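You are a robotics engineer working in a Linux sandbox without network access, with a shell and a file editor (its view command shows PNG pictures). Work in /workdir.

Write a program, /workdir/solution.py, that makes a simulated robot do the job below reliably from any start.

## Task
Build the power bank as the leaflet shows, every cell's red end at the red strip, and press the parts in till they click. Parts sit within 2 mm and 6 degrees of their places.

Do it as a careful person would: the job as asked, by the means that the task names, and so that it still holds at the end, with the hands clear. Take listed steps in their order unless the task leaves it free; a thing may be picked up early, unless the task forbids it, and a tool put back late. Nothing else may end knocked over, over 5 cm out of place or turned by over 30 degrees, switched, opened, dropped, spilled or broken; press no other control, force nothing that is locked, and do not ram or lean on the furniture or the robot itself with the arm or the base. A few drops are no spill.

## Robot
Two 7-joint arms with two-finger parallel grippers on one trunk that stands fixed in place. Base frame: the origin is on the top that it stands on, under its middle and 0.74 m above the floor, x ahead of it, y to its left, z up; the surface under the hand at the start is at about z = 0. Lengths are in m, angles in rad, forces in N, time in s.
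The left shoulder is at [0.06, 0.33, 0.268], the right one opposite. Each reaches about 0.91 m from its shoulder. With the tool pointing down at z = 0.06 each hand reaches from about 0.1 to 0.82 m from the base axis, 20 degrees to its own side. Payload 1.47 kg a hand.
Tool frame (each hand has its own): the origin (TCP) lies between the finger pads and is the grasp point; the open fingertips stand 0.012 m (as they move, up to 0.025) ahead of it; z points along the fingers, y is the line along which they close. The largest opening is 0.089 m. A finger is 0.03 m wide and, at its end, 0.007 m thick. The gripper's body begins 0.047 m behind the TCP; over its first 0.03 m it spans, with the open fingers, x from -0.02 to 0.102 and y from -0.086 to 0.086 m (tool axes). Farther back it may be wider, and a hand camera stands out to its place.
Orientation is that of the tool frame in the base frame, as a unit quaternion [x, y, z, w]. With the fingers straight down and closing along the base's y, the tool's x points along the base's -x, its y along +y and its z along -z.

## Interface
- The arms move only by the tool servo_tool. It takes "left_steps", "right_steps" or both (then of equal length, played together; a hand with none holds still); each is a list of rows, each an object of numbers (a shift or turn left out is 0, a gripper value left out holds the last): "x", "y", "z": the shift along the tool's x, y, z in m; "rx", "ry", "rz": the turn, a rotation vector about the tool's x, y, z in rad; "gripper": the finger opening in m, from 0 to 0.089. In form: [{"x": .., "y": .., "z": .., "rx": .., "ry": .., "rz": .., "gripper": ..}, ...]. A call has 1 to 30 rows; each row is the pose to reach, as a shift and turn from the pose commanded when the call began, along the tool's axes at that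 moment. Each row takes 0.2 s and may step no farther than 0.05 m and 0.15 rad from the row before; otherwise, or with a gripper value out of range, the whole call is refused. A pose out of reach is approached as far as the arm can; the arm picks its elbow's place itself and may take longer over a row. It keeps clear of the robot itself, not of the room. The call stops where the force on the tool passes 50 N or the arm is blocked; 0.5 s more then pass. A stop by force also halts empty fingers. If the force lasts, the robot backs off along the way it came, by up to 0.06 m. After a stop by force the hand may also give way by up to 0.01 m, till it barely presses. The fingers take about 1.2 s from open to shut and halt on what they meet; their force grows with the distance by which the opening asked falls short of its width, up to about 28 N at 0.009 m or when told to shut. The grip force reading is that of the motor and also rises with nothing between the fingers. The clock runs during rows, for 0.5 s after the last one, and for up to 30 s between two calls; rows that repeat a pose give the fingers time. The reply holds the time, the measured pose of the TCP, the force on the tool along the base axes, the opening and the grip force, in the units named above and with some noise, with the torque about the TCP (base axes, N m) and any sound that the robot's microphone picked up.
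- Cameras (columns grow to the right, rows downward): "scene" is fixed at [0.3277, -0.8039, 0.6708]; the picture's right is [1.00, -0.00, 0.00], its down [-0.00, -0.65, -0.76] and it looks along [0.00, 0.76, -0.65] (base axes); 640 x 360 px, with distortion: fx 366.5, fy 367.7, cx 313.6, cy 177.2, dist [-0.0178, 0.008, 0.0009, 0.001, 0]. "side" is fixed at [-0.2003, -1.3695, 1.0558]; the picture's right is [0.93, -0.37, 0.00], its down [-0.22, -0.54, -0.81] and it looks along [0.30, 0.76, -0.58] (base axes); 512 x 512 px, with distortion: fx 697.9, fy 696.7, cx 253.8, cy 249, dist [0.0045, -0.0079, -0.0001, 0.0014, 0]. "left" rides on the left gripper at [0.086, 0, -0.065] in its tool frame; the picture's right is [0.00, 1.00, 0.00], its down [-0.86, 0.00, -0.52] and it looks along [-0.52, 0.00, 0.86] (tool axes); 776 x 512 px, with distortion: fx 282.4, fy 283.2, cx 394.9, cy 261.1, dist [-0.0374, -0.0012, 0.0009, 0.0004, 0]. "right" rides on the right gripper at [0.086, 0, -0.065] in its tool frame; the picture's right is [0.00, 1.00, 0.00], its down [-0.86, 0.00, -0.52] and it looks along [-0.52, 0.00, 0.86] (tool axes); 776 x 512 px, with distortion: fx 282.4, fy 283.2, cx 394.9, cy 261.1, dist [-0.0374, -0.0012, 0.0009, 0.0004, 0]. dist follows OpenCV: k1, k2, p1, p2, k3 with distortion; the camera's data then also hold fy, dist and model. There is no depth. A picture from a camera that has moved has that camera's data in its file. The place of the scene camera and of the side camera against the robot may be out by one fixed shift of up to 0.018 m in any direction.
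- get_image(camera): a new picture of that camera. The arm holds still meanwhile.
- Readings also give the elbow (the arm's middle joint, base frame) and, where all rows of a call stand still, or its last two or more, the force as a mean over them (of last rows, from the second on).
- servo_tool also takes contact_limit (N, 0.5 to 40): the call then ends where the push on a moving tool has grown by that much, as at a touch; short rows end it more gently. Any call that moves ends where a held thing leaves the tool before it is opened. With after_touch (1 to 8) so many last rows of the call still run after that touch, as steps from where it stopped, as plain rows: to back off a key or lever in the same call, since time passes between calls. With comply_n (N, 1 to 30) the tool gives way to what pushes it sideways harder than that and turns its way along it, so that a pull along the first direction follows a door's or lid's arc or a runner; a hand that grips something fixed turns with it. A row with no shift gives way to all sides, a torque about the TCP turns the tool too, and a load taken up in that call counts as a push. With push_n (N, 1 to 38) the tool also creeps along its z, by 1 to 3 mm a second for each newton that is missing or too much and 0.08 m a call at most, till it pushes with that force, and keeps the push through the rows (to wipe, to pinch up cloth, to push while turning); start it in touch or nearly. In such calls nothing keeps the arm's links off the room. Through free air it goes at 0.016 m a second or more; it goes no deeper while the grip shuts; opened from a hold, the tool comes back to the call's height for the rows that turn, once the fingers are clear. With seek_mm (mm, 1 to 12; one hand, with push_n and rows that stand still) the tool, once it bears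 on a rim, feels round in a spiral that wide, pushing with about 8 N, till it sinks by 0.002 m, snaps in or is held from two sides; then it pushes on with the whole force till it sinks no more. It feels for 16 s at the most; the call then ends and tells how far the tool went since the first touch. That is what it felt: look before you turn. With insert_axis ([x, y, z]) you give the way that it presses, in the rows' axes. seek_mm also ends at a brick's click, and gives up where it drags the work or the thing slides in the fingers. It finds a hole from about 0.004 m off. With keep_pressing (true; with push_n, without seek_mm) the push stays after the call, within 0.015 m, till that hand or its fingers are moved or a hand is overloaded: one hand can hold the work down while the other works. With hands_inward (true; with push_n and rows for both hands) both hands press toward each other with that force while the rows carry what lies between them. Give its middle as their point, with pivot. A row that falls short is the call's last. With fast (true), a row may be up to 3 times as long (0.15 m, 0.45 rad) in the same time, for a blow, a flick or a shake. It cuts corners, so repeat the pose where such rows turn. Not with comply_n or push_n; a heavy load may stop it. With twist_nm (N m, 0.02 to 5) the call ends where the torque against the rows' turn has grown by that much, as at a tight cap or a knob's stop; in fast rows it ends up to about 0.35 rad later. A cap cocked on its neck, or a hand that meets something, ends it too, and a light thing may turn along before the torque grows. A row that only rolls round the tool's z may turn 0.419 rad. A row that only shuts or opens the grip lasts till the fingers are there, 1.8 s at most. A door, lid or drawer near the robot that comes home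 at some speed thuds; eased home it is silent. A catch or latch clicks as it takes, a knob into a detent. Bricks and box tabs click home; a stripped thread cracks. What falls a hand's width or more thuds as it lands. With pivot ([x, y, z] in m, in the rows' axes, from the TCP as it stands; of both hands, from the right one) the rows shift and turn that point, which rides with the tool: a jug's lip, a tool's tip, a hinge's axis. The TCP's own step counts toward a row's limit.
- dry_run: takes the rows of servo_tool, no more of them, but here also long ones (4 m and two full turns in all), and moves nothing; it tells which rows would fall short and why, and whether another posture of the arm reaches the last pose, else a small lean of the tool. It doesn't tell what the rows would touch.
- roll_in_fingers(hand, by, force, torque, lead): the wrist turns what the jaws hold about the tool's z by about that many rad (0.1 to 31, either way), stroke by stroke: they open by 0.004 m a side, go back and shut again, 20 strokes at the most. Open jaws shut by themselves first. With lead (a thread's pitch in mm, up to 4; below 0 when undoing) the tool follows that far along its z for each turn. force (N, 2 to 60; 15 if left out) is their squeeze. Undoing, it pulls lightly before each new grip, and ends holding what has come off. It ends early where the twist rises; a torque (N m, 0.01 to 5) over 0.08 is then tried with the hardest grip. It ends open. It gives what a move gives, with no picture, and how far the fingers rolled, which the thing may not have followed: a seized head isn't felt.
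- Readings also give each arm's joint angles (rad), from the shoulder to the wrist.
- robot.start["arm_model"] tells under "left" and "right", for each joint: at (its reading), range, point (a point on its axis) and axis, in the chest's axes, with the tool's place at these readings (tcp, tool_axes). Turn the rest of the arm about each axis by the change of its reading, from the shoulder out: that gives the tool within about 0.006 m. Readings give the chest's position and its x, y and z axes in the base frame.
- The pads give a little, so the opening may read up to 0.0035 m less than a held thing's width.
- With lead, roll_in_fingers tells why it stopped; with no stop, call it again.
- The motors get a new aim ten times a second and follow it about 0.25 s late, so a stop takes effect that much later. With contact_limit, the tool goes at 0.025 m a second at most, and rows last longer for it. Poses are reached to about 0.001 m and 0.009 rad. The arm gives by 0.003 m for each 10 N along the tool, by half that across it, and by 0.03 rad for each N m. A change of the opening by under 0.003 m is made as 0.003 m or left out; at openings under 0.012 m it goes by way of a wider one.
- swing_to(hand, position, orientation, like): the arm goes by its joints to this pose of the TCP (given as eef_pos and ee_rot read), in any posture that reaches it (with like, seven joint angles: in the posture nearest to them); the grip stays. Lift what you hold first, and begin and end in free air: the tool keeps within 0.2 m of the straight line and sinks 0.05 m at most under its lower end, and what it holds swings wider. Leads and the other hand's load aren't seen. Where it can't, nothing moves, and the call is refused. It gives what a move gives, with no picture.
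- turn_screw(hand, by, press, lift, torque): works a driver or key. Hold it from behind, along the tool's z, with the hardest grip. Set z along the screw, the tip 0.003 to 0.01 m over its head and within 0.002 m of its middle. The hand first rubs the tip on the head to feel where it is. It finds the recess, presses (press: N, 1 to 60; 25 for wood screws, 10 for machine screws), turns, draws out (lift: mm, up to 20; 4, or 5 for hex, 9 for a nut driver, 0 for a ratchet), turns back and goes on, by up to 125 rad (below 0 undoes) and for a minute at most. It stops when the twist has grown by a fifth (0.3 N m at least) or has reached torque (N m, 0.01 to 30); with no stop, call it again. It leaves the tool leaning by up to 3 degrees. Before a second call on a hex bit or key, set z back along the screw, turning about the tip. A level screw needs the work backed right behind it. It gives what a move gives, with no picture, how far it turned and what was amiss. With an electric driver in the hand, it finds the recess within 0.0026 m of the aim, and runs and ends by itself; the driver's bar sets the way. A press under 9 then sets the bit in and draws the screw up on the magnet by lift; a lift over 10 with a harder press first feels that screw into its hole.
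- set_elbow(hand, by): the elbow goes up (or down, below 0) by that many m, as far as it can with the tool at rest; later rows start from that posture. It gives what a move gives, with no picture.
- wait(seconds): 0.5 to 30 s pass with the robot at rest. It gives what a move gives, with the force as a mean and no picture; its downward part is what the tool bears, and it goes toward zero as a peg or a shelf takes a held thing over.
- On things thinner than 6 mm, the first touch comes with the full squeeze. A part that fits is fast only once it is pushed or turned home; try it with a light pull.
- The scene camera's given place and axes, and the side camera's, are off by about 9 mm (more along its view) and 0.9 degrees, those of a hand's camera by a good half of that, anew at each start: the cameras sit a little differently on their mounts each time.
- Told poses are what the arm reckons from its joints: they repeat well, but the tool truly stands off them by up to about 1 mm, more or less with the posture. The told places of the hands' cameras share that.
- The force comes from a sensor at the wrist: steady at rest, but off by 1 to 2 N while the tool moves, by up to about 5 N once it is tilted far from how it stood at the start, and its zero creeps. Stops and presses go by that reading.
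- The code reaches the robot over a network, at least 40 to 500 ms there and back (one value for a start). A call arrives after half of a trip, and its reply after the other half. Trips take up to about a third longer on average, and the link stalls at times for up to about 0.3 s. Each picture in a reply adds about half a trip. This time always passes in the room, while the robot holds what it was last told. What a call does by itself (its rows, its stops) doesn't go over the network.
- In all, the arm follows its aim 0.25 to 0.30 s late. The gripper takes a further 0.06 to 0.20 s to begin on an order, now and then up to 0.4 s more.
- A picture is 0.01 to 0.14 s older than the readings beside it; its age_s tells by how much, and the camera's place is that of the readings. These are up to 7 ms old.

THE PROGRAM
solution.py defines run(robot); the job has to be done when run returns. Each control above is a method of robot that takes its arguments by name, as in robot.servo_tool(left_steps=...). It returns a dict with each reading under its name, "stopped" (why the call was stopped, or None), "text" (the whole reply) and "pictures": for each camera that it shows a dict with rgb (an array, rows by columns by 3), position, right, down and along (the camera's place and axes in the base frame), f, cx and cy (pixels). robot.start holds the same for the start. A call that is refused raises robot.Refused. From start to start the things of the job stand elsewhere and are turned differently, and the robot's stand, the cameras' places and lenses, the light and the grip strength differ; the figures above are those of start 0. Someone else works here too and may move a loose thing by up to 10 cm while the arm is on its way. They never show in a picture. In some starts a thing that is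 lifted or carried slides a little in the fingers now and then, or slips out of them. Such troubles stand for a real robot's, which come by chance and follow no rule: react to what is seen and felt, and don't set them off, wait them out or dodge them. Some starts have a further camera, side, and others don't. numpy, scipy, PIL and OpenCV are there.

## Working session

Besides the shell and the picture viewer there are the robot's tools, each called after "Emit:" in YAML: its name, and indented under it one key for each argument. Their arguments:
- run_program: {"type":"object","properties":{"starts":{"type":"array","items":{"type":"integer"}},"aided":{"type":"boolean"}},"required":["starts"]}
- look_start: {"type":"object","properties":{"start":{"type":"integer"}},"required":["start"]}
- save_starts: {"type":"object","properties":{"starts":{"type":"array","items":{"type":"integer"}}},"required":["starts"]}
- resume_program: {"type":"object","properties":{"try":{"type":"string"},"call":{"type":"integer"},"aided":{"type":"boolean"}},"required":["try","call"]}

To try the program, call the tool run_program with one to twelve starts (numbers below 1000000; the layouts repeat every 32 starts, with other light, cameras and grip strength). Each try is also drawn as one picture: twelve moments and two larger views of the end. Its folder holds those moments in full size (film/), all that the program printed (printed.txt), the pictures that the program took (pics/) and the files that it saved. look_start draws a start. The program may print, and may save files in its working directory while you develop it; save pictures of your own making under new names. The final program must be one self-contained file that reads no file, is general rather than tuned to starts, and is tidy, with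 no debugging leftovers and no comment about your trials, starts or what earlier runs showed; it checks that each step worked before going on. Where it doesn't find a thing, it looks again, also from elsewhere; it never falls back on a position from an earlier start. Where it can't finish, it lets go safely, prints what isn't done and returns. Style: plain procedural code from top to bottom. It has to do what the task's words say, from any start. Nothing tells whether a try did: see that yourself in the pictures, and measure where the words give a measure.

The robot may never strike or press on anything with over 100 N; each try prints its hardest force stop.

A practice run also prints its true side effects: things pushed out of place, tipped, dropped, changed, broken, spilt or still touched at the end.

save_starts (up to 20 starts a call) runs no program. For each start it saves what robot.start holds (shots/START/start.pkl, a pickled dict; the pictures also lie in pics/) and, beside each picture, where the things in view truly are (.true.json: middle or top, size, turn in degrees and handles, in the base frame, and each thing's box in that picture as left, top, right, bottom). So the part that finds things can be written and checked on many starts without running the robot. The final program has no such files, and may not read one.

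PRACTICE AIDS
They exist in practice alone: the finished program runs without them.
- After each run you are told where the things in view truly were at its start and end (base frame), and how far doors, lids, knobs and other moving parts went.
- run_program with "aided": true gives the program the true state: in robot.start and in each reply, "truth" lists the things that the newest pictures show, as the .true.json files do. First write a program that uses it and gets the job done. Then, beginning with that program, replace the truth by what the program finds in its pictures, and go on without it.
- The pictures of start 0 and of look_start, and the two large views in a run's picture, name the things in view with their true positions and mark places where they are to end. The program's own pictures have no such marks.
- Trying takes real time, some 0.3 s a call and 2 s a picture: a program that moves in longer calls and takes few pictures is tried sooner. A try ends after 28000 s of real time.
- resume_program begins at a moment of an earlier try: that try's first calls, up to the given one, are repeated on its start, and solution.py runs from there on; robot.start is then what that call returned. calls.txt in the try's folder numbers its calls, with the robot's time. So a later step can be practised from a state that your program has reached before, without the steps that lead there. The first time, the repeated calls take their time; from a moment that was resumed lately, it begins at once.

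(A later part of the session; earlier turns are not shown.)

```bash
cd /workdir; cat src/f_look.py src/g_plan.py
```

```text
# ---------------------------------------------------------------- looking round

def survey(radius=0.33, height=0.32, bearings=(-1.1, -0.35, 0.4, 1.2)):
    views = []
    for hand in sorted(HANDS, key=world["parked"].get):
        for bearing in sorted(bearings, reverse=world["parked"][hand]):
            travel(hand, from_polar(hand, radius, bearing * OUTER_SIDE[hand], height, 0.0, lean_in=-0.1), 0.089)
            views.append(take_view(hand))
    world["survey"] = views


def view_from_above(hand, point, height, twist):
    radius, bearing = to_polar(hand, pointing_down(min(point[0], world["front"]), point[1], 0, 0), 0)[:2]
    travel(hand, from_polar(hand, np.clip(radius, 0.26, 0.66), np.clip(bearing, -1.9, 1.9), height, twist), 0.089)
    return take_view(hand)


def look_at_case(hand, jig):
    """Views the case from all sides, which also calibrates this hand's camera; tells whether that worked."""
    sightings, case = [], None
    for twist, height, along in ((0, 0.2, 0), (-2.3, 0.13, 0), (-0.8, 0.11, 0), (0, 0.12, -0.07), (0, 0.12, 0.07),
                                 (0.8, 0.13, 0), (2.3, 0.11, 0)):
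        view = view_from_above(hand, apply(jig, (along, 0, 0)), height, twist)
        if case is None:
            seen = find("jig", [view], jig[:2, 3], (0.03, 0.03), yaws=yaw_of(jig) + np.radians(np.arange(-6, 7)))
            guesses = [flat(*place[:2, 3], 0, yaw_of(place) + turn) for place in seen for turn in (0, np.pi)]
        else:
            guesses = [case]
        fits = [fit_case(view, fit_case(view, guess, 0.014)[0], 0.003) for guess in guesses]
        for place, numbers, pixels in sorted(fits, key=lambda fit: -len(fit[1]))[:1]:
            if len(numbers) >= 9:
                sightings.append((view, numbers, pixels))
                case = world["case"][hand] = world["mean case"][hand] = calibrate(hand, sightings, place)
    note("case", hand, [len(s[1]) for s in sightings], None if case is None else np.r_[case[:2, 3] * 1000, np.degrees(yaw_of(case))])
    return len(sightings) >= 3


def find_case():
    for radius, height in ((0.33, 0.32), (0.30, 0.24)):
        survey(radius, height)
        world["table colour"] = {hand: table_colour([view for view in world["survey"] if view["hand"] == hand]) for hand in HANDS}
        for jig in find("jig", world["survey"], (0.28, 0), (0.2, 0.5)):
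            world["front"] = jig[0, 3] + 0.08
            if all([look_at_case(hand, jig) for hand in HANDS[::-1]]):
                world["jig"] = ("jig", raised(world["case"]["left"], jig[2, 3]))
                return True
    return False


def as_supplied(name, place, before):
    """Of a part that looks alike both ways round from above, takes the way that is nearer to the pose before."""
    against = np.cos(yaw_of(place) - yaw_of(before)) < 0
    return place @ flat(0, 0, 0, np.pi) if "alike" in THINGS[name] and against else place


def find_loose_parts(reach=0.25):
    world["loose"] = []
    for name in filter(open_seats, THINGS):
        taken = [world["jig"]] + world["loose"] + [part for part in world["ruled out"] if part[0] == name]
        found = find(name, world["survey"], (0.26, world["jig"][1][1, 3]), (reach, 0.66), len(open_seats(name)), taken)
        world["loose"] += [(name, as_supplied(name, place, world["jig"][1])) for place in found]


def look_closely(name, views, before):
    """Renews what is known of such parts round this pose, and farther round if none is there; tells whether it saw one."""
    middle, known = before[:2, 3], world["loose"]
    for half in (0.035, 0.13):
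        world["loose"] = [part for part in known if part[0] != name or np.abs(part[1][:2, 3] - middle).max() > half - 0.005]
        count = max(len(open_seats(name)) - sum(other == name for other, _ in world["loose"]), 1)
        if name in world["put aside"] and name != "cell" and half < 0.1:
            places, heights = [before], [THINGS[name]["depth"]]
        else:
            places = find(name, views, middle, (half, half), count, [world["jig"]] + world["loose"])
            heights = THINGS[name]["heights"]
        fits = [fit_resting(name, views, place, heights) for place in places]
        note_close(name, half, fits)
        found = [(name, as_supplied(name, place, before)) for place, support in fits if support > 0.55]
        world["loose"] += found
        if found:
            return True
    world["loose"] = known
    return False


def still_there(part, views):
    """Checks the place of a part that was seen all round, and mends it by a little."""
    name, place = part
    shifts = corners(range(-4, 5), range(-4, 5), [0]) * MM
    places = np.array([pose(shift) @ place for shift in shifts])
    rated = likeness_of(name, views, 1)(places) - 40 * np.linalg.norm(shifts, axis=1)
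    note("  still there", shifts[rated.argmax()] * 1000, "%.2f" % rated.max())
    place[:] = places[rated.argmax()]
    return rated.max() > 0.55 * THINGS[name]["least likeness"]


def look_round(name, before, lenience=0.0):
    """Views a place from four sides and searches it for a part that lies any way up; tells whether it found one."""
    thing, near, least = THINGS[name], before, THINGS[name]["least likeness"] - lenience
    last = world["last place"].setdefault(name, before)
    for _ in range(3):
        hand = min(HANDS, key=lambda hand: abs(np.linalg.norm(near[:2, 3] - SHOULDER[hand]) - 0.4) + 0.1 * world["parked"][hand])
        bearing = np.arctan2(*(near[:2, 3] - SHOULDER[hand])[::-1])
        views = [view_from_above(hand, apply(flat(*near[:3, 3], bearing + twist), (0.04, 0, 0)), 0.12, twist)
                 for twist in (-2.3, -0.8, 0.8, 2.3)]
        place, likeness = locate(name, views, near, 0.16)
        note_located(name, place, likeness)
        if likeness < least - 0.1:
            return False
        if np.linalg.norm(place[:2, 3] - near[:2, 3]) < 0.06:
            break
        near = place
    place = way_round(name, place, views, last)
    fine, support = fit_upright(name, views, place)
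    if support > (0.6 if distance(fine, place) < 0.008 else 0.75):
        place = way_round(name, fine, views, last, ALIKE_TURNS[:min(thing.get("alike", 1), 2)])
    if likeness < least and support < 0.75:
        return False
    world["located"], world["unmeasured"] = (name, place), thing.get("alike") == 8
    world["loose"].append(world["located"])
    return True


def searches(name):
    """Looks for a part again: over the whole table from new places, round where it was last, in the case. Pauses at each find."""
    before = world["last place"].get(name, world["jig"][1])
    for number, (radius, height) in enumerate(((0.33, 0.32), (0.30, 0.22), (0.38, 0.26))):
        survey(radius, height)
        for _ in range(2):
            find_loose_parts(0.25 + 0.03 * number)
            yield True
        spots = [pose((0.1 * number * np.cos(turn), 0.1 * number * np.sin(turn), 0)) @ before for turn in (0, 2.1, -2.1)]
        for spot in spots[:3 if number else 1] + [world["jig"][1]]:
            if look_round(name, spot, 0.03 * number):
                yield True
# ---------------------------------------------------------------- choosing a grasp

GRIPPER_BODY = np.r_[corners([0.105], (-0.03, 0.03), [-0.05]), corners((-0.02, 0.02), (-0.065, 0.065), [-0.047])]
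FINGER_PLAY = 0.006
# The room left between the part and each open finger, with its drawback.
PLAYS = [(FINGER_PLAY, 0), (0.004, 1), (0.0022, 3)]


def lowest_fingertip(tool, width):
    outer = width / 2 + FINGER_PLAY + 0.007
    return apply(tool, corners((-0.015, 0.015), (-outer, outer), [tip_reach(width)]))[:, 2].min()


def tip_offset(hand, tool):
    return apply(tool, (0, 0, 0.025))[:2] - SHOULDER[hand]


def least_radius(hand, tool):
    """About how near to the arm's foot the fingertips get with the tool turned like this."""
    _, _, _, twist, _, lean_in = to_polar(hand, tool, 0)
    return 0.165 - 0.15 * lean_in + 0.03 * max(-np.cos(twist), 0)


def awkwardness(hand, tool, margin=0.0):
    """0 where the arm reaches the pose with ease, more where it may not, infinite where it is not to try."""
    radius = np.linalg.norm(tip_offset(hand, tool))
    short, body = least_radius(hand, tool) + margin - radius, apply(tool, GRIPPER_BODY)
    by_trunk = np.linalg.norm(body[:, :2], axis=1).min() < 0.06
    to_other_arm = np.linalg.norm(body[:, :2] - SHOULDER[other_hand(hand)], axis=1).min()
    if short > 0.03 or radius > 0.72 or by_trunk or to_other_arm < 0.07 or posture_for(hand, [tool]) is None:
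        return np.inf
    into_leaflet = -(to_leaflet(body) + 0.4 * body[:, 2]).min()
    return (max(short, 0) / 0.01 + max(radius - 0.5, 0) / 0.1 + max(into_leaflet, 0) / 0.005
            + 8 * (to_other_arm < 0.15) + 0.2 * (not suits(hand, tool, 0)))


def obstacles(part):
    """Points on the case and on the other things near this part."""
    points = [apply(world["case"]["left"], grid(flat((x0 + x1) / 2, side * (y0 + y1) / 2, top, 0), ((x1 - x0) / 2, (y1 - y0) / 2),
                                                min(x1 - x0, y1 - y0, 8) / 2) * MM)
              for x0, x1, y0, y1, top in CASE_BLOCKS for side in (-1, 1)]
    others = [other for other in known_things() if other is not part]
    for name, place in others:
        thing = THINGS[name]
        top = grid(np.eye(4), thing["half size"], min(4, *thing["half size"]))
        if name == "cell":
            top[..., 2] = np.sqrt(np.maximum(CELL_RADIUS ** 2 - top[..., 0] ** 2, 0))
            points.append(apply(place, top * MM))
        else:
            points += [apply(place, (top + (0, 0, height)) * MM) for height in (0, -thing["depth"])]
        if name == "cover":
            points.append(apply(place, grid(flat(0, 0, thing["peak"], 0), (44, 8), 4) * MM))
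    in_use = {name: flat(*place[:2, 3], 0, yaw_of(place)) for name, place in others if "holder" in THINGS[name]}
    for name, place in {**in_use, **world["holders"]}.items():
        half, centre, top = THINGS[name]["holder"]
        points += [apply(place, grid(flat(*np.multiply(centre, side), top, 0), half, 2) * MM) for side in (-1, 1)]
    points = np.concatenate([some.reshape(-1, 3) for some in points])
    return np.r_[points[np.linalg.norm(points - part[1][:3, 3], axis=1) < 0.2], [(0, 0, -1)]]


def clearance(tool, width, points, play=FINGER_PLAY):
    """How far the points are from the room that the open fingers and the gripper's body sweep on their way in."""
    x, y, z = apply(inverse(tool), points).T
    behind = tip_reach(width) - z
    fingers = np.max([np.abs(x) - 0.015, np.abs(y) - width / 2 - play - 0.0075 - 0.15 * behind, -behind], axis=0)
    body = np.max([np.abs(x - 0.041) - 0.063, np.abs(y) - 0.07, z + 0.045], axis=0)
    return min(fingers.min(), body.min())


def crowding(tool, width, points):
    """The cost of the things in the fingers' way, the room in mm that is left, and the play that makes the best of it."""
    choices = []
    for play, drawback in PLAYS:
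        room = clearance(tool, width, points, play) / MM
        choices.append((drawback + 1.5 * max(2 - room, 0) + 3 * max(-room, 0), room, play))
        if room > 2:
            break
    return min(choices)


def usual_holds(name):
    """The part's own grips from above, also slid along the fingers and leant."""
    thing, holds = THINGS[name], []
    for heading, width, depth, rim, drawback in thing["grips"]:
        by_ends = name == "cell" and heading == ALONG_X
        slides = (0, -7, 7) if by_ends else (0, -12, 12, -22, 22) if name == "cell" else (0,)
        pitches = (0,) if by_ends or max(thing["half size"]) > 40 else (0, -8, 8, -16, 16, -23, 23)
        spins = (0, -8, 8, -16, 16, -23, 23) if name == "cell" else (0,)
        for flip, slide, pitch, spin in itertools.product((0, np.pi), slides, pitches, spins):
            tips = pointing_down(thing.get("grip shift", 0) * MM * (heading == ALONG_X), 0, -depth * MM, heading + flip)
            grasp = tips @ pose((slide * MM, 0, 0), (0, np.radians(pitch), 0)) @ pose((0, 0, -tip_reach(width * MM)))
            holds.append({"cost": drawback + (abs(pitch) + abs(spin)) / 12 + abs(slide) / 15, "grasp": grasp,
                          "spin": np.radians(spin), "width": width * MM, "rim": None if pitch and rim == 0 else rim,
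                          "thin": depth > thing["depth"] - 2})
    return holds


def other_holds(name):
    """Grips across any two faces of a part, from any side."""
    half, holds = np.array([*THINGS[name]["half size"], THINGS[name]["depth"] / 2]), []
    for across, inward, beside in itertools.permutations(range(3)):
        reach = half[beside]
        slides = [0] + [0.5 * reach, 0.75 * reach, reach + 6, reach + 11.5] * int(reach > 3)
        bites = [6, 3.5] if half[inward] > 3.5 else [2 * half[inward] - 0.7]
        for side, flip, slide, bite in itertools.product((-1, 1), (-1, 1), {*slides, *np.negative(slides)}, bites):
            grasp, width, overlap = np.eye(4), 2 * half[across] * MM, reach + 15 - abs(slide)
            grasp[:3, 1], grasp[:3, 2] = flip * np.eye(3)[across], side * np.eye(3)[inward]
            grasp[:3, 0] = np.cross(grasp[:3, 1], grasp[:3, 2])
            grasp[:3, 3] = apply(grasp, (slide, 0, bite - half[inward] - tip_reach(width) / MM)) * MM - (0, 0, half[2] * MM)
            cost = 3 + abs(slide) / 40 + (overlap < 10) + 2 * (overlap < 5) + (bite < bites[0])
            if width < 0.06:
                holds.append({"cost": cost, "grasp": grasp, "spin": 0, "width": width, "rim": None, "thin": len(bites) == 1})
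    return holds


def level_holds(name, place):
    """Grips from straight above for a part that leans on something."""
    half, holds = np.array([*THINGS[name]["half size"], THINGS[name]["depth"] / 2]) * MM, []
    points = box_corners(name, place)
    for across in np.flatnonzero((np.abs(place[2, :3]) < 0.3) & (half < 0.03)):
        width, heading = 2 * half[across], np.arctan2(place[1, across], place[0, across])
        for flip, slide, bite in itertools.product((-1, 1), (0, -8, 8, -14, 14), (9, 6, 3.5)):
            tips = pointing_down(*points[:, :2].mean(0), points[:, 2].max() - bite * MM, heading + flip * np.pi / 2)
            lean = np.cross(tips[:3, 1], place[:3, across]) * np.sign(tips[:3, 1] @ place[:3, across])
            tool = tips @ pose(turn=lean @ tips[:3, :3]) @ pose((slide * MM, 0, -tip_reach(width)))
            holds.append({"cost": 11 + abs(slide) / 8 - bite / 4, "grasp": inverse(place) @ tool, "spin": 0, "width": width,
                          "rim": None, "thin": False, "second": (9, None)})
    return holds


def holds_for(name):
    if name not in world["holds"]:
        holds = usual_holds(name) + ([] if name in ("cell", "cover") else other_holds(name))
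        world["holds"][name] = sorted(holds, key=lambda hold: hold["cost"])
    return world["holds"][name]


def from_above(hold):
    return hold["grasp"][2, 2] < -0.8


def gripper_points(hold):
    inner, tip = hold["width"] / 2, tip_reach(hold["width"])
    fingers = corners(np.linspace(-0.015, 0.015, 7), (-inner - 0.008, -inner, inner, inner + 0.008), tip - np.arange(0, 0.07, 0.005))
    body = corners(np.linspace(-0.03, 0.112, 7), np.linspace(-0.09, 0.09, 7), (-0.04, -0.08, -0.12))
    return apply(hold["grasp"], np.r_[fingers, body])


def second_hold(name, first):
    """The cost of the best hold from above for the other hand while this one lasts, and that hold or None."""
    if "second" not in first:
        first["second"] = (9, None)
        for hold in holds_for(name):
            if hold["grasp"][2, 2] < -0.999 and hold["cost"] < first["second"][0]:
                room = min(clearance(one["grasp"], one["width"], gripper_points(other)) for one, other in ((hold, first), (first, hold)))
                cost = hold["cost"] + max(4 - room / MM, 0)
                if room > 0.9 * MM and cost < first["second"][0]:
                    first["second"] = (cost, hold)
    return first["second"]


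def was_refused(hand, posture, tool):
    return any((hand, posture) == refusal[:2] and distance(tool, refusal[2]) < 0.025 for refusal in world["refused"])


def misses_like(tool):
    """How often the fingers have failed to get a hold just like this."""
    tips = apply(tool, (0, 0, 0.025))
    return sum(np.linalg.norm(tips - apply(other, (0, 0, 0.025))) < 5 * MM and abs(tool[:3, 1] @ other[:3, 1]) > 0.9
               for other in world["missed"])


def hover_over(hand, tool, back):
    """The pose from which the camera has the grasp in the middle of its picture, moved off the arm's foot if need be."""
    hover = tool @ pose((0, 0, -back))
    out = tip_offset(hand, hover)
    short = max(least_radius(hand, hover) + 0.02, 0.19) - np.linalg.norm(out)
    return pose(np.r_[out / np.linalg.norm(out) * max(short, 0), 0]) @ hover


def plans_with(hand, part, hold, tool, seat):
    """The ways for this arm to take the part with this tool pose: straight to its seat, or to set it down first."""
    name, place = part
    hover, seated = hover_over(hand, tool, 0.12 if name == "cover" else 0.085), world["case"][hand] @ seat @ hold["grasp"]
    fits_in = hold["rim"] is not None and (upright(place) or max(THINGS[name]["half size"]) > 28)
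    for posture in (0, 1, -1):
        if all(suits(hand, spot, posture) for spot in (tool, hover)) and not was_refused(hand, posture, tool):
            detour = awkwardness(hand, seated) if fits_in and suits(hand, seated, posture) else np.inf
            direct = detour < 6 and not was_refused(hand, posture, seated)
            cost = (detour if direct else 6) + 0.5 * (posture != world["posture"][hand]) + 0.05 * abs(posture)
            yield {"cost": cost + 2 * (posture != 0 and not from_above(hold)), "hand": hand, "posture": posture,
                   "part": part, "hold": hold, "tool": tool, "hover": hover, "seated": seated, "direct": direct,
                   "held": inverse(hold["grasp"])}


def grasps_of(part):
    """The holds that suit the way in which the part lies, the simplest first: each with its cost and its tool pose."""
    name, place = part
    ground = np.clip(box_corners(*part)[:, 2].min(), 0, 4 * MM)
    leaning = np.abs(place[2, :3]).max() < 0.97 and name not in ("cell", "cover")
    for hold in sorted(holds_for(name) + (level_holds(name, place) if leaning else []), key=lambda hold: hold["cost"]):
        tool = place @ pose(turn=(0, hold["spin"], 0)) @ hold["grasp"]
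        too_low = ground + MM - lowest_fingertip(tool, hold["width"])
        if tool[2, 2] < -0.75 and too_low < (5 if hold["thin"] else 2) * MM:
            yield hold, hold["cost"] + max(too_low / MM - 2, 0) + 8 * misses_like(tool), raised(tool, max(too_low, 0))


def choose_grasp(name, seat, earlier):
    """The best part, hand and hold to fill this seat; a part that has fallen comes first, then the earlier choice."""
    best = {"cost": np.inf}
    for part in [part for part in world["loose"] if part[0] == name]:
        others, located = obstacles(part), part is world["located"]
        for hold, cost, tool in grasps_of(part):
            if hold["cost"] + 20 * (not located) >= best["cost"]:
                break
            crowded, room, play = crowding(tool, hold["width"], others)
            cost += crowded + (15 * (world["unmeasured"] and hold["width"] < 18 * MM) if located else 20)
            if not from_above(hold) and cost < best["cost"]:
                cost += second_hold(name, hold)[0]
            for hand in HANDS:
                effort = cost + 0.3 * min(distance(world["aim"][hand], tool) / 0.15, 3)
                effort += earlier is not None and (hand != earlier["hand"] or distance(tool, earlier["tool"]) > 0.05)
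                effort += awkwardness(hand, tool) if effort < best["cost"] else 0
                for plan in plans_with(hand, part, hold, tool, seat) if effort < best["cost"] else ():
                    plan.update(cost=plan["cost"] + effort, room=room, gap=hold["width"] + 2 * play)
                    best = min(best, plan, key=lambda plan: plan["cost"])
    return best if best["cost"] < np.inf else None


def footprint_of(part):
    """The frame, on the level of the part's underside, and the half size of the smallest rectangle round it from above."""
    box = box_corners(*part)
    middle, size, angle = cv2.minAreaRect(box[:, :2].astype(np.float32) * 1000)
    return flat(*np.multiply(middle, MM), box[:, 2].min(), np.radians(angle)), np.multiply(size, MM / 2)


def way_out(part):
    """The shift over free ground after which the fingers get round the part best."""
    (frame, half), points = footprint_of(part), obstacles(part)
    points = np.r_[points[points[:, 2] > frame[2, 3] - 3 * MM], [(0, 0, -1)]]
    props, walls = (points[points[:, 2] > height] for height in (frame[2, 3] + 2.5 * MM, box_corners(*part)[:, 2].mean() + 2.5 * MM))
    overlap = lambda some, shift: (half - np.abs(apply(inverse(frame), some - shift)[:, :2])).min(1).max(initial=0) / MM
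    grasps, choices = list(grasps_of(part))[:60], []
    for angle in yaw_of(frame) + np.arange(16) * np.pi / 8:
        for length in range(8, 70, 6):
            shift = np.array([np.cos(angle), np.sin(angle), 0]) * length * MM
            blocked = overlap(walls, shift) - overlap(walls, 0) > 1.5
            costs = [hold["cost"] + 1.5 * max(6 - clearance(pose(shift) @ tool, hold["width"], points) / MM, 0) for hold, _, tool in grasps]
            choices.append((min(costs) + 0.04 * length + 3 * overlap(props, shift) + 50 * blocked, shift))
            if blocked:
                break
    return min(choices, key=lambda choice: choice[0])[1]


def place_to_press(plan):
    """The pose in which the shut fingers bear on the top of the part, as clear of other things as can be."""
    (frame, half), points, choices = footprint_of(plan["part"]), obstacles(plan["part"]), []
    top = box_corners(*plan["part"])[:, 2].max()
    for spot in corners(*[np.linspace(-1, 1, 5) * min(size + 2 * MM, 0.05) for size in half], [top - frame[2, 3] + tip_reach(0)]):
        for turn in (0, np.pi / 2, -np.pi / 2):
            tool = pointing_down(*apply(frame, spot), yaw_of(plan["tool"]) + turn)
            if suits(plan["hand"], tool, plan["posture"]):
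                cost = max(3 - clearance(tool, 0, points, 0) / MM, 0) + 0.5 * np.abs(spot[:2] / half).sum() + 0.3 * abs(turn)
                choices.append((cost + awkwardness(plan["hand"], tool), tool))
    return min(choices, key=lambda choice: choice[0], default=(0, plan["tool"]))[1]


def free_spots(plan, attitude, grounds, drawback):
    """Poses for setting the held part down on ground of these paints, the same way up as this one, the best first."""
    hand, name, step = plan["hand"], plan["part"][0], 0.006
    resting = pose((*-attitude[:2, 3], -box_corners(name, attitude)[:, 2].min())) @ attitude
    points = grid(flat(0.28, world["jig"][1][1, 3], 0, 0), (0.24, 0.54), step)
    bare = (paint_maps(world["survey"], points, grounds).sum(0) > 0.6) & on_bench(points, 0.02)
    for other, place in [world["jig"], *world["loose"], *world["holders"].items()]:
        bare &= (np.abs(apply(inverse(place), points)[..., :2]) / MM > np.maximum(THINGS[other]["half size"], 15)).any(-1)
    room = cv2.distanceTransform(np.pad(bare, 1).astype(np.uint8), cv2.DIST_L2, 5)[1:-1, 1:-1] * step
    footprint, spots = grid(np.eye(4), THINGS[name]["half size"], min(THINGS[name]["half size"])) * MM, []
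    for point in points[::4, ::4][room[::4, ::4] > 0.02]:
        for turn in (0, np.pi / 2, -np.pi / 2, np.pi):
            spot = flat(*point[:2], 0, 0.95 * turn) @ resting
            space, tool = sample(room, (apply(spot, footprint) - points[0, 0])[..., :2] / step).min(), spot @ inverse(plan["held"])
            if space > 0.012 and np.linalg.norm(point) > 0.17 and suits(hand, tool, plan["posture"]):
                spots.append((drawback(tool) + max(0.04 - space, 0) / 0.005 + 0.4 * abs(turn), spot))
    return [spot for cost, spot in sorted(spots, key=lambda spot: spot[0]) if cost < np.inf]


def meeting_poses(plan, second):
    """Poses of both tools for handing the part over beyond the case, each hand from its own side, the best first."""
    giver, taker = plan["hand"], other_hand(plan["hand"])
    grasps, middle = (inverse(plan["held"]), second["grasp"]), (0, 0, -THINGS[plan["part"][0]]["depth"] / 2 * MM)
    onward = Rotation.align_vectors([(0, OUTER_SIDE[taker], 0)], [grasps[0][:3, 2] - grasps[1][:3, 2]])[0].as_rotvec()
    choices = []
    for roll, swivel in itertools.product(np.arange(16) * np.pi / 8, (0, -0.35, 0.35)):
        place = flat(world["front"] + 0.02, 0, 0, swivel) @ pose(turn=(0, roll, 0)) @ pose(turn=onward) @ inverse(pose(middle))
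        bodies = np.concatenate([apply(place @ grasp, GRIPPER_BODY) for grasp in grasps] + [box_corners(plan["part"][0], place)])
        tools = [raised(place, 0.075 - bodies[:, 2].min()) @ grasp for grasp in grasps]
        if max(tool[2, 2] for tool in tools) < 0.1 and suits(giver, tools[0], plan["posture"]) and suits(taker, tools[1], 0):
            twists = [to_polar(hand, tool, 0)[3] for hand, tool in zip((giver, taker), tools)]
            choices.append((2 * (tools[0][2, 2] + tools[1][2, 2]) + abs(swivel) + 0.1 * np.square(twists).sum(), tools))
    return [tools for _, tools in sorted(choices, key=lambda choice: choice[0])]
```

```bash
cd /workdir; cat src/h_work.py src/y_dbg.py src/t_drop.py
```

```text
# ---------------------------------------------------------------- handling a part

def holding(plan):
    width = plan["hold"]["width"]
    return abs(opening(plan["hand"]) - width) < min(max(width / 2, 2 * MM), 3 * MM)


def carried_over(plan, tool):
    """The pose above this one at which the held part clears the things on the table."""
    return raised(tool, CARRY_HEIGHT - box_corners(plan["part"][0], tool @ plan["held"])[:, 2].min())


def carry(plan, goal):
    """Takes the held part to a pose above the things; tells whether it arrived there."""
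    hand = plan["hand"]
    if not (rise(hand, carried_over(plan, world["aim"][hand])[2, 3], 0.02) and holding(plan)):
        return False
    return play(hand, way_to(hand, goal)) and holding(plan)


def sight_case(plan, view, least_marks, held=()):
    """Renews the case's place from this picture, as the arm's own errors change with its pose."""
    hand, clear = plan["hand"], unhidden(view)
    case = world["mean case"][hand]
    for name, place in [*held] + [(name, case @ seat) for name, seat in world["built"] if name in ("cell", "bar")]:
        blot(clear, view, box_corners(name, place))
    seen, numbers, _ = fit_case(view, case, 0.002, clear)
    note_case(plan, seen, numbers)
    if len(numbers) >= least_marks and distance(seen, case) < 3.5 * MM and abs(yaw_of(inverse(case) @ seen)) < 0.007:
        world["case"][hand] = flat(*seen[:2, 3], 0, yaw_of(seen))


def look_at_seat(plan):
    """Views the case with the hand turned as it will be at the seat, and with its camera over the marks in the bays."""
    hand, over = plan["hand"], carried_over(plan, plan["seated"])
    case = world["case"][hand] = world["mean case"][hand]
    beyond = max(apply(inverse(case) @ over, (0.086, 0, 0))[0] - 0.06, 0)
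    spots = [spot for spot in (pose(-beyond * case[:3, 0]) @ over, over) if suits(hand, spot, plan["posture"])]
    if any(travel(hand, spot, 0.089, plan["posture"]) for spot in spots):
        sight_case(plan, take_view(hand), 3)
        world["sighted"][hand] = (plan["posture"], plan["seated"])
    else:
        world["refused"].append((hand, plan["posture"], plan["seated"]))


def look_at_part(plan):
    """Brings the hand over the part and looks at it, from two places unless it was seen all round just now."""
    hand, hover, (name, place) = plan["hand"], plan["hover"], plan["part"]
    asides = [hover @ pose(shift) for shift in ((-0.07, 0, 0), (0, 0.06, 0), (0, -0.06, 0))]
    asides = [aside for aside in asides if awkwardness(hand, aside, 0.02) < 0.25 + awkwardness(hand, hover, 0.02)
              and suits(hand, aside, plan["posture"])]
    located, views = plan["part"] is world["located"], []
    for spot in [hover] if located else asides[:1] + [hover]:
        arrived = travel(hand, spot, max(plan["gap"], 0.06), plan["posture"])
        if arrived:
            views.append(take_view(hand))
    if not arrived:
        world["refused"].append((hand, plan["posture"], plan["tool"]))
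        return False
    if still_there(plan["part"], views) if located else look_closely(name, views, place):
        return True
    forget(plan["part"])
    if not look_round(name, place):
        world["ruled out"].append(plan["part"])
    return False


def approach(plan):
    """The way down to the grasp, and its last part; on a thin part that goes on till the fingers feel the ground."""
    beyond = plan["hold"]["thin"] * (0.003 if from_above(plan["hold"]) else 0.006)
    near, close, end = (plan["tool"] @ pose((0, 0, ahead)) for ahead in (-0.045, -0.004, beyond))
    return straight(world["aim"][plan["hand"]], near, 0.02), straight(near, close, 0.005) + straight(close, end, 0.0015)


def lifted(plan, tool):
    return hover_over(plan["hand"], carried_over(plan, tool), 0)


def within_reach(plan):
    """Tries the way to the part, up again and on to the seat without moving; keeps in mind what is out of reach."""
    hand, tool = plan["hand"], plan["tool"]
    way = sum(approach(plan), []) + [raised(tool, 0.02), lifted(plan, tool)]
    checks = [(way, tool), (way + way_to(hand, carried_over(plan, plan["seated"]), way[-1]), plan["seated"])]
    for poses, goal in checks[:1 + plan["direct"]]:
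        if not can_reach(hand, poses):
            note("  no reach", "seat" * (goal is not tool))
            world["refused"].append((hand, plan["posture"], goal))
            return False
    return True


def prepare(name, seat):
    """Chooses a part and a grasp, checks both on the spot and leaves the hand over it; gives that plan, or None."""
    searching, plan, seen = searches(name), None, False
    for _ in range(60):
        plan = choose_grasp(name, seat, plan)
        note_plan(name, plan)
        if plan is None:
            seen = False
            if next(searching, False):
                continue
            return None
        hand = plan["hand"]
        posture, sighted = world["sighted"].get(hand, (None, None))
        if plan["direct"] and name != "cell" and (posture != plan["posture"] or distance(sighted, plan["seated"]) > 0.04):
            look_at_seat(plan)
        elif not seen or distance(plan["hover"], world["aim"][hand]) > 0.035 or plan["posture"] != world["posture"][hand]:
            seen = look_at_part(plan)
        elif within_reach(plan):
            return plan
    return None


def close_on(plan):
    """Moves the open fingers in and shuts them on the part; tells whether they hold it."""
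    hand, tool, hold = plan["hand"], plan["tool"], plan["hold"]
    down, last = approach(plan)
    set_fingers(hand, plan["gap"])
    arrived = play(hand, down)
    touched = arrived and not play(hand, last, contact_limit=4)
    if arrived and hold["thin"] and not touched:
        move(hand, tool @ pose((0, 0, 0 if from_above(hold) else 0.003)))
    short = apply(inverse(measured(hand)), tool[:3, 3])
    note("  short", short * 1000, touched)
    shut = np.linalg.norm(np.r_[short[:2], max(short[2], 0)]) < 2.5 * MM
    if shut:
        if touched:
            move(hand, measured(hand) @ pose((0, 0, tip_reach(plan["gap"]) - tip_reach(hold["width"]))))
        set_fingers(hand, 0)
        plan["held"] = pose(apply(inverse(measured(hand)), tool[:3, 3]) * (1, 0, not (touched and hold["thin"]))) @ plan["held"]
    if shut and holding(plan):
        return True
    note("  MISSED op %.1f" % (opening(hand) / MM))
    world["missed"].append(tool)
    if opening(hand) < 1.5 * MM and short[2] < MM:
        world["empty"].append(apply(tool, (0, 0, 0.022)))
    let_go(plan)
    return False


def drag_clear(plan):
    """Sets the shut fingers on a part that they can't get round, and slides it to where there is more room."""
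    hand, tool, shift = plan["hand"], place_to_press(plan), way_out(plan["part"])
    if not move(hand, raised(tool, 0.06), 0.02):
        return
    set_fingers(hand, 0)
    move(hand, raised(tool, 0.02), 0.01)
    free = force_on(hand)
    move(hand, raised(tool, -np.ptp(box_corners(*plan["part"])[:, 2]) - 3 * MM), 0.002, contact_limit=3)
    start = world["aim"][hand]
    note("  drag", shift * 1000, "touch %.1f" % ((start[2, 3] - tool[2, 3]) / MM))
    for spot in straight(start, pose(shift) @ start, 0.003) if start[2, 3] < tool[2, 3] + 3 * MM else ():
        here = raised(spot, world["aim"][hand][2, 3] - spot[2, 3])
        if not play(hand, [here], push_n=5) or np.linalg.norm((force_on(hand) - free)[:2]) > 10:
            break
    give_way(hand, free, 4)
    rise(hand, tool[2, 3] + 0.02, 0.006)


def let_go(plan, gap=None):
    hand = plan["hand"]
    set_fingers(hand, gap or plan["gap"])
    move(hand, world["aim"][hand] @ pose((0, 0, -0.035)), 0.008)


def only_measured(plan):
    """The lens and the key are only 1 mm longer than high: after a fall the fingers tell which way they lie."""
    name, width, place = plan["part"][0], plan["hold"]["width"], measured(plan["hand"]) @ plan["held"]
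    if not world["unmeasured"] or width < 18 * MM:
        return False
    world["unmeasured"] = False
    note("  measured", "%.2f" % (opening(plan["hand"]) / MM), "for", width)
    if (opening(plan["hand"]) > 19.45 * MM) != (width > 19.5 * MM):
        place = way_round(name, place, [], world["last place"][name], ALIKE_TURNS[4:])
    elif not upright(place):
        return False
    world["located"] = (name, place)
    world["loose"].append(world["located"])
    let_go(plan)
    return True


def lift(plan):
    hand, start = plan["hand"], world["aim"][plan["hand"]]
    move(hand, raised(start, 0.03), 0.006)
    clear = holding(plan) and measured(hand)[2, 3] > start[2, 3] + 0.015
    return clear and move(hand, lifted(plan, start), 0.015) and holding(plan)


def hand_over(plan):
    """Passes a part that lay on its side or back to the other hand, which takes it from above; tells whether that worked."""
    giver, taker, second = plan["hand"], other_hand(plan["hand"]), plan["hold"]["second"][1]
    if second is None:
        return False
    if world["posture"][taker]:
        change_posture(taker, 0)
        world["parked"][taker] = False
        park(taker)
    behind = pose((0, 0, -0.07))
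    meeting = next((tools for tools in meeting_poses(plan, second)[:12] if can_reach(giver, arc(giver, tools[0]))
                    and can_reach(taker, arc(taker, tools[1] @ behind) + [tools[1]])), None)
    note("  meeting", meeting and [to_polar(h, t, 0) for h, t in zip((giver, taker), meeting)])
    if meeting is None or not (rise(giver, meeting[0][2, 3] + 0.03, 0.02) and carry(plan, meeting[0])):
        return False
    grasp = second["grasp"] @ pose((0, 0, 0.003 * (plan["part"][0] == "bar")))
    tool = measured(giver) @ plan["held"] @ grasp
    taking = dict(plan, hand=taker, posture=0, hold=dict(second, thin=False), tool=tool, held=inverse(grasp),
                  gap=second["width"] + 2 * FINGER_PLAY)
    world["parked"][taker] = False
    taken = play(taker, arc(taker, tool @ behind), taking["gap"]) and holding(plan) and close_on(taking)
    note_handover(plan, taking, taken)
    if taken:
        let_go(plan)
        plan.update(taking)
    leaving = other_hand(plan["hand"])
    move(leaving, world["aim"][leaving] @ behind, 0.02)
    park(leaving)
    return taken and holding(plan)


def check_hold(plan):
    """From one picture over the seat: how the part lies in the fingers, and where the case stands."""
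    hand, name, view = plan["hand"], plan["part"][0], take_view(plan["hand"])
    tool, guess = view["tool"], view["tool"] @ plan["held"]
    if name == "cell":
        reds = share_of("red", sample(colours_of(view), project(view, apply(guess, grid(flat(0, 0, 6, 0), (4, 30), 2) * MM))))
        if reds[:4].mean() > reds[-4:].mean() + 0.3:
            note("  reversed cell")
            plan["held"] = plan["held"] @ flat(0, 0, 0, np.pi)
            return False
    pitch = 1e-5 if name == "cell" else 0.015
    lengthwise = 1.5 if plan["part"] is world["located"] else 0.4 if THINGS[name]["half size"][0] > 80 else 0.9
    search, doubt = [5 * MM, 0, 3 * MM, 0, 3 * pitch, 0], np.array([lengthwise * MM, 0.4 * MM, 1.5 * MM, 0.003, pitch, 0.005])
    place, support = fit_edges(name, [view], guess, tool @ pose((0, 0, 0.022)), search, doubt, 0)
    note_held(plan, inverse(tool) @ place, support)
    if support > (0.7 if np.linalg.norm(place[:3, 3] - guess[:3, 3]) < 2 * MM else 0.85):
        # The fingers centre the part; where it seems to lie aside, the camera does.
        plan["held"] = inverse(tool) @ place
        world["mount"][hand][0] -= plan["held"][1, 3] * (name not in ("cell", "cover"))
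        plan["held"][1, 3] = 0
    sight_case(plan, view, 3 if name == "cell" else 8, [(name, guess)])
    return True


def push(hand, forces):
    """Pushes harder and harder till the part clicks."""
    for force in forces:
        if not world["clicks"]:
            play(hand, [world["aim"][hand]] * 3, push_n=force)
            note("  push", force, world["clicks"], "%.1f" % (measured(hand)[2, 3] / MM))


def work_in(plan, goal, free):
    """Lowers the part gently; where it meets a rim, wiggles it under a light push. Gives how far it stays too high."""
    hand, axes = plan["hand"], world["case"][plan["hand"]][:3, :2]
    proud = lambda: measured(hand)[2, 3] - goal[2, 3] - THINGS[plan["part"][0]].get("slack", 1.2) * MM
    move(hand, goal, 0.002, contact_limit=3)
    note_in(plan, goal)
    for lengthwise, across in ((1.5, -2.8), (-1.5, 2.8), (2.5, -2.8), (-2.5, 2.8), (3.5, -2.8), (-3.5, 2.8)):
        if proud() < 0 or not holding(plan):
            break
        shifts = [(lengthwise * np.sin(phase), across * np.sin(4 * phase)) for phase in np.arange(1, 11) * np.pi / 10]
        play(hand, [pose(axes @ shift * MM) @ world["aim"][hand] for shift in shifts], push_n=3.5)
        note_in(plan, goal)
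        give_way(hand, free, 2.5)
    return proud()


def put_in(plan, seat):
    """Takes the held part to its seat, lowers it and lets go; tells whether it went in."""
    hand, name, hold = plan["hand"], plan["part"][0], plan["hold"]
    note_seat(plan, seat)
    for offset in (0, 3, -3):
        if not (carry(plan, carried_over(plan, world["case"][hand] @ seat @ inverse(plan["held"]))) and check_hold(plan)):
            return False
        tipped = seat @ pose(turn=(0, THINGS[name].get("dip", 0), 0))
        seated = world["case"][hand] @ tipped @ inverse(plan["held"]) @ pose((offset * MM, 0, 0))
        goal = raised(seated, max(hold["rim"] * MM - lowest_fingertip(seated, hold["width"]), 0.5 * MM))
        entry = raised(seated, (40 + THINGS[name]["depth"]) * MM - seat[2, 3])
        entry = raised(entry, max(goal[2, 3] + 4 * MM - entry[2, 3], 0))
        if not (move(hand, entry, 0.015) and holding(plan)):
            break
        free = force_on(hand)
        proud = work_in(plan, goal, free)
        if not holding(plan):
            break
        if hold["rim"] == 0 and proud < 1.5 * MM:
            push(hand, (16,) if proud < 0 else (16, 24))
        is_in = proud < 0 or world["clicks"] > 0
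        if is_in:
            set_fingers(hand, hold["width"] + (0.0045 if name in ("board", "display") else 0.01))
        for _ in range(3):
            give_way(hand, free, 1.2)
        rise(hand, entry[2, 3] + 0.012 * is_in, 0.008 if is_in else 0.003)
        if is_in:
            return True
    return False


def set_down(plan, spots):
    """Sets the held part down at the first of these poses that the arm reaches; tells whether it did."""
    hand = plan["hand"]
    goals = [spot @ inverse(plan["held"]) for spot in spots]
    goal = next((goal for goal in goals if can_reach(hand, way_to(hand, carried_over(plan, goal)) + [goal])), None)
    note("  set down", goal if goal is None else goal[:3, 3] * 1000)
    if goal is None or not (carry(plan, carried_over(plan, goal)) and move(hand, raised(goal, 0.035), 0.015) and holding(plan)):
        return False
    if move(hand, raised(goal, 0.007), 0.004, contact_limit=3):
        move(hand, raised(goal, -0.006), 0.001, contact_limit=2)
    placed = holding(plan)
    let_go(plan)
    return placed


def press_home(hand, name, seat):
    """Feels with shut fingers whether the part is down in its seat, and presses it till it clicks."""
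    thing = THINGS[name]
    top = apply(world["case"][hand] @ seat, (thing.get("grip shift", 0) * MM, 0, thing.get("peak", 0) * MM + tip_reach(0)))
    heading = yaw_of(world["case"][hand]) + (ALONG_Y if name in ("cell", "plate") else ALONG_X)
    tool = min((pointing_down(*top, heading + flip) for flip in (0, np.pi)),
               key=lambda tool: awkwardness(hand, tool) + distance(tool, world["aim"][hand]))
    above = raised(tool, 0.035)
    if not (travel(hand, above) or travel(hand, above, posture=0)):
        return False
    set_fingers(hand, 0)
    move(hand, raised(tool, 0.012), 0.015)
    touched = not move(hand, raised(tool, -0.005), 0.002, contact_limit=3)
    proud = measured(hand)[2, 3] - tool[2, 3]
    note("  press", name, touched, "proud %.1f" % (proud / MM))
    if touched and proud < 4 * MM:
        push(hand, (14, 22, 30) if thing.get("clicks") else (10,))
    flush = touched and abs(measured(hand)[2, 3] - tool[2, 3]) < 3.5 * MM and abs(proud) < 2.5 * MM
    move(hand, raised(tool, max(TRAVEL_HEIGHT - tool[2, 3], 0.04)), 0.02)
    note_after(hand, name, seat)
    return world["clicks"] > 0 if thing.get("clicks") else flush


# ---------------------------------------------------------------- the job

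def seat_under(name, place):
    """The open seat in which the part lies, the right way round; or None."""
    for seat in open_seats(name):
        off = inverse(world["case"]["left"] @ seat) @ place
        if np.abs(off[:2, 3]).max() < 3 * MM and off[2, 3] < 5 * MM and off[1, 1] > 0.99 and off[2, 2] > 0.99:
            return seat
    return None


def lower_and_open(hand):
    """If the fingers still hold something, lowers it till it rests on what is below, and lets go."""
    if gripping(hand):
        move(hand, raised(world["aim"][hand], -world["aim"][hand][2, 3]), 0.003, contact_limit=3)
        set_fingers(hand, min(opening(hand) + 2 * FINGER_PLAY, 0.089))
        move(hand, world["aim"][hand] @ pose((0, 0, -0.035)), 0.008)


def put_aside(plan):
    """Sets down what is between the fingers, if it can on the table and upright; tells whether it stands so."""
    hand, standing, jig = plan["hand"], holding(plan) and from_above(plan["hold"]), world["jig"][1]
    if not holding(plan):
        plan.update(hold=dict(plan["hold"], width=opening(hand)))
    plan["gap"] = min(opening(hand) + 2 * FINGER_PLAY, 0.089)
    handy = lambda tool: awkwardness(hand, tool, 0.08) + 3 * np.linalg.norm(tool[:2, 3] - jig[:2, 3])
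    placed = set_down(plan, free_spots(plan, jig if from_above(plan["hold"]) else plan["part"][1], ["white"], handy)[:40:4])
    if holding(plan):
        world["refused"].append((hand, plan["posture"], plan["tool"]))
        near = lambda tool: 60 * distance(tool, world["aim"][hand])
        set_down(plan, free_spots(plan, measured(hand) @ plan["held"], ["white", "blue"], near)[:12] + [plan["part"][1]])
    lower_and_open(hand)
    return placed and standing


def take_to_seat(plan, seat):
    """Takes the gripped part into its seat and presses it home, or else puts it aside; tells how that ended."""
    if lift(plan) and (from_above(plan["hold"]) or hand_over(plan)) and plan["direct"] and put_in(plan, seat):
        return "home" if world["clicks"] or press_home(plan["hand"], plan["part"][0], seat) else "loose"
    return "aside" if opening(plan["hand"]) > 1.5 * MM and put_aside(plan) else "loose"


def find_again(name, hand, before):
    """Looks for a part that is not where it should be; gives the seat if it lies in one and can be pressed home."""
    note("  look round LOST", before[:3, 3] * 1000)
    seat = seat_under(*world["located"]) if look_round(name, before) else None
    if seat is not None and (world["clicks"] or press_home(hand, name, seat)):
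        forget(world["located"])
        return seat
    if seat is not None and name == "bar":
        # Its two faces look alike, but it only clicks the right way up.
        world["located"][1][:] = turned(name, world["located"][1], pose(turn=(np.pi, 0, 0)))
    return None


def build_in(name):
    """Puts such a part into an open seat and presses it home; gives that seat, or None."""
    world.update({"clicks": 0, "unmeasured": False, "last place": {}, "refused": [], "missed": [], "empty": [], "ruled out": []})
    misses, dragged = 0, False
    for _ in range(ATTEMPTS):
        seat = open_seats(name)[0]
        plan = prepare(name, seat)
        if plan is None:
            return None
        part, before, outcome = plan["part"], plan["part"][1], "loose"
        fallen = part is world["located"]
        if "holder" in THINGS[name] and not fallen:
            world["holders"].setdefault(name, flat(*before[:2, 3], 0, yaw_of(before)))
        dragged = misses > 1 or (fallen and plan["room"] < -1 and not dragged)
        if dragged:
            drag_clear(plan)
        forget(part)
        gripped = not dragged and close_on(plan)
        misses = 0 if dragged or gripped else misses + 1
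        if gripped:
            if only_measured(plan):
                continue
            outcome = take_to_seat(plan, seat)
            before = world["last place"][name] = world["last hold"][plan["hand"]] @ plan["held"]
        if outcome == "home":
            return seat
        rise(plan["hand"], TRAVEL_HEIGHT)
        if outcome == "aside":
            note("  placed", before[:3, 3] * 1000)
            world["put aside"].append(name)
            world["refused"] = []
            world["loose"].append((name, flat(*before[:2, 3], THINGS[name]["depth"] * MM, yaw_of(before))))
        elif (seat := find_again(name, plan["hand"], before)) is not None:
            return seat
    return None


def press_again():
    """Presses the parts built in so far, the last first, till all that were heard to pop out have clicked again."""
    for name, seat in world["built"][::-1]:
        if world["popped"] and THINGS[name].get("clicks"):
            world["clicks"] = 0
            clicked = press_home(min(HANDS, key=world["parked"].get), name, seat)
            world["popped"] -= clicked


def build():
    if find_case():
        find_loose_parts()
        for name, _ in STEPS:
            seat = build_in(name)
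            if seat is None:
                return
            world["built"].append((name, seat))
            press_again()


def run(robot):
    start_up(robot)
    try:
        build()
    except robot.Refused as refusal:
        print("The robot refused a move:", refusal)
    for hand in HANDS:
        lower_and_open(hand)
        park(hand)
    missing = [name for name, _ in STEPS[len(world["built"]):]]
    if missing:
        print("Not done, these parts are not built in:", ", ".join(missing))
    if world["popped"]:
        print("Not done: a part popped out of its seat and did not click again.")


np.set_printoptions(precision=1, suppress=True, linewidth=220)
import pickle
def extra(r): return ' | '.join(l for l in r['text'].split('\n') if l.strip() and not any(l.startswith(k) for k in ('left_','right_','chest','clock','truth','left joints','right joints','stopped in row')))[:260]
def log(*a):
    with open('log.txt','a') as f: print(*a,file=f)
def note(*a):
    log(*a)
    with open('notes.txt','a') as f: print(*a,file=f)
def six(T): return np.r_[T[:3,3]*1000,np.degrees(turn_of(T))]
CALLS=[0]
def note_move(hand, miss, r, options):
    e=extra(r)
    log(' mv',CALLS[0],hand[0],'t%.0f'%r['clock'],'at',np.array(r[hand+'_eef_pos'])*1000,'miss',miss*1000,'F',np.array(r[hand+'_wrist_force']),'op %.1f'%(r[hand+'_opening']*1000),options or '','STOP' if r['stopped'] else '',e,'q',' '.join('%.1f'%q for q in r[hand+'_joint angles']))
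    if 'out of reach' in e or (r['stopped'] and not options) or ('heard' in e and 'snap' not in e): note('!!',CALLS[0],hand,e[:150],r['stopped'])
def note_swing(hand, like, tool):
    r=world['reply'];log(' swing',CALLS[0],hand[0],'t%.0f'%r['clock'],np.round(r[hand+'_joint angles'],2).tolist(),(measured(hand)[:3,3]-tool[:3,3])*1000,extra(r))
def note_fit(*a): pass
def note_score(name,s,P): log('  found',name,'%.2f'%s,P[:3,3]*1000,'%.0f'%np.degrees(yaw_of(P)))
NAMES={'red c':'red strip','white c':'white strip','blue':'board','charge':'display','orange':'plate','white t':'lens','purple':'key','green':'cell','yellow':'bar'}
def true_of(name,near):
    T=[t for t in TRUTH[0] or [] if any(t['name'].startswith(k) and v==name for k,v in NAMES.items())]
    return min(T,key=lambda t:np.linalg.norm(np.array(t['centre'])-near)) if T else None
def versus(name,P):
    t=true_of(name,P[:3,3])
    if t is None: return ''
    c=np.array(t['centre'])+(0,0,0 if name=='cell' else THINGS[name]['depth']*MM/2)
    return 'true %s %.0f tilt %s'%(apply(inverse(P),c)*1000,np.degrees(wrap(2*(np.radians(t['yaw'])-yaw_of(P)))/2),t.get('tilt') if name!='cell' else '')
def note_close(name,half,fits): note('  close',half,*['%s %.0f s%.2f %s;'%(P[:3,3]*1000,np.degrees(yaw_of(P)),s,versus(name,P)) for P,s in fits])
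LASTPLAN=[None]
def note_plan(name,p):
    TAG[0]=name
    if p is None: return note('plan',name,None)
    pol=to_polar(p['hand'],p['tool'],0)
    note('plan',name,'call',CALLS[0],'t%.0f'%world['reply']['clock'],p['hand'],'cost %.1f'%p['cost'],'w%.0f'%(p['hold']['width']*1000),'room %.1f gap %.0f'%(p['room'],p['gap']*1000),'p%d'%p['posture'],'' if p['direct'] else 'FETCH z%.1f'%p['hold']['grasp'][2,2],p['part'][1][:3,3]*1000,'r%.0f tw%.1f lean %.2f %.2f'%(np.linalg.norm(tip_offset(p['hand'],p['tool']))*1000,pol[3],pol[4],pol[5]))
    LASTPLAN[0]=p
def note_case(p,case,numbers): note('  case',len(numbers),six(inverse(world['mean case'][p['hand']])@case)[[0,1,2,5]],'view',len(_VIEWS)-1)
def note_held(p,held,s): note('  held',six(inverse(p['held'])@held),'s%.2f'%s,'op %.1f'%(opening(p['hand'])*1000),versus(p['part'][0],measured(p['hand'])@p['held']))
SEAT=[None]
def note_seat(p,seat): SEAT[0]=seat
def inseat(p): return six(inverse(world['case'][p['hand']]@SEAT[0])@measured(p['hand'])@p['held'])[[0,1,2,5]]
TR=[]
def note_in(p,goal):
    above=(measured(p['hand'])[2,3]-goal[2,3])/MM;TR.append('%.1f'%above);note('  in above %.1f'%above,inseat(p),force_on(p['hand']),'call',CALLS[0])
def note_located(name,P,s):
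    c=apply(P,np.array(THINGS[name]['body'][0][2])*MM);t=true_of(name,c)
    note('  located',name,'s%.2f'%s,c*1000,'yaw %.0f tilt %.0f'%(np.degrees(yaw_of(P)),np.degrees(np.arccos(P[2,2]))),t and ('true',np.array(t['centre'])*1000,t['yaw'],t.get('tilt')),'view',len(_VIEWS)-4)
def note_handover(p,q,taken):
    r=world['reply'];note('  handover',taken,'op',r['left_opening'],r['right_opening'],'F',np.array(r['left_wrist_force']),np.array(r['right_wrist_force']),'call',CALLS[0])
def note_after(hand,name,seat):
    TAG[0]='after '+name;take_view(hand);note('  after',versus(name,world['case'][hand]@seat))
_VIEWS=[];_take=take_view;TAG=['']
def take_view(hand):
    v=_take(hand);d={k:x for k,x in v.items() if k!='rgb'};d['tag']=TAG[0];d['truth']=TRUTH[0];d['mount']=world['mount'][hand].copy();d['call']=CALLS[0]
    d['case']=dict(world['case']);d['plan']={k:x for k,x in (LASTPLAN[0] or {}).items() if k!='hold'};d['built']=list(world['built']);d['loose']=list(world['loose'])
    _VIEWS.append(d);pickle.dump(_VIEWS,open('views.pkl','wb'));log(' view',len(_VIEWS)-1,hand,TAG[0]);return v
TRUTH=[None];_start=start_up
class _Spy:
    def __init__(s,r): s.r=r
    def __getattr__(s,k):
        if k!='start': CALLS[0]+=1
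        return getattr(s.r,k)
    def get_image(s,**k):
        CALLS[0]+=1;r=s.r.get_image(**k);TRUTH[0]=r.get('truth');return r
def start_up(robot): _start(_Spy(robot))
class Cap(Exception): pass
_play=play;CAP=[2600]
def play(*a,**k):
    if world['reply']['clock']>CAP[0]: raise Cap()
    return _play(*a,**k)
_carry=carry;DROP=[0];RNG=[None];TILT=[0.3]
def carry(plan,goal):
    if not DROP[0]: return _carry(plan,goal)
    DROP[0]-=1;hand=plan['hand'];rng=RNG[0];name=plan['part'][0]
    rise(hand, carried_over(plan, world["aim"][hand])[2, 3], 0.02)
    way=way_to(hand,goal);u=rng.uniform(-.4,1.7);k=int(np.clip(u,0,1)*len(way));play(hand,way[:k])
    if name not in('cover','bar','cell') and rng.random()<TILT[0]:
        ax=np.array([1.,0,0]) if rng.random()<.8 else np.array([0,1.,0])
        move(hand,raised(world['aim'][hand],.01)@pose(turn=ax*rng.choice([-1,1])*rng.uniform(.3,.6)*(.3 if ax[1] and 'strip' in name else 1)))
    if name=='bar' and rng.random()<.3:
        move(hand,raised(world['aim'][hand],.05));move(hand,world['aim'][hand]@pose(turn=(rng.choice([-1,1])*rng.uniform(.9,1.2),0,0)))
    at=measured(hand);set_fingers(hand,plan['gap']+.01);rise(hand,.13);set_fingers(hand,0)
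    move(hand,pointing_down(*world['aim'][hand][:3,3],yaw_of(world['aim'][hand])))
    world['last hold'][hand]=at;note('DROPPED',name,'u %.1f'%u,at[:3,3]*1000)
    return False
ODDS={'red strip':.15,'white strip':.15,'board':.75,'display':.75,'plate':.3,'lens':.3,'key':.3,'cell':.12,'bar':.5,'cover':.8}
def droptest(robot):
    start_up(robot);find_case();find_loose_parts()
    rng=RNG[0]=np.random.default_rng(int(abs(world['case']['left'][0,3])*1e7)%100000)
    CAP[0]=3000;TILT[0]=.4
    for name,_ in STEPS:
        DROP[0]=int(rng.random()<ODDS.get(name,0))
        seat=build_in(name)
        note('RESULT',name,seat is not None,'call',CALLS[0],'t%.0f'%world['reply']['clock'])
        if seat is None:
            print('Not done',name)
            for h in HANDS:
                if opening(h)<.07: set_fingers(h,.08)
        else: world['built'].append((name,seat));press_again()
    for h in HANDS: park(h)
_run=run
def run(robot):
    try: (droptest if robot.start.get('truth') else _run)(robot)
    except Cap: note('CAP');print('CAP')
```

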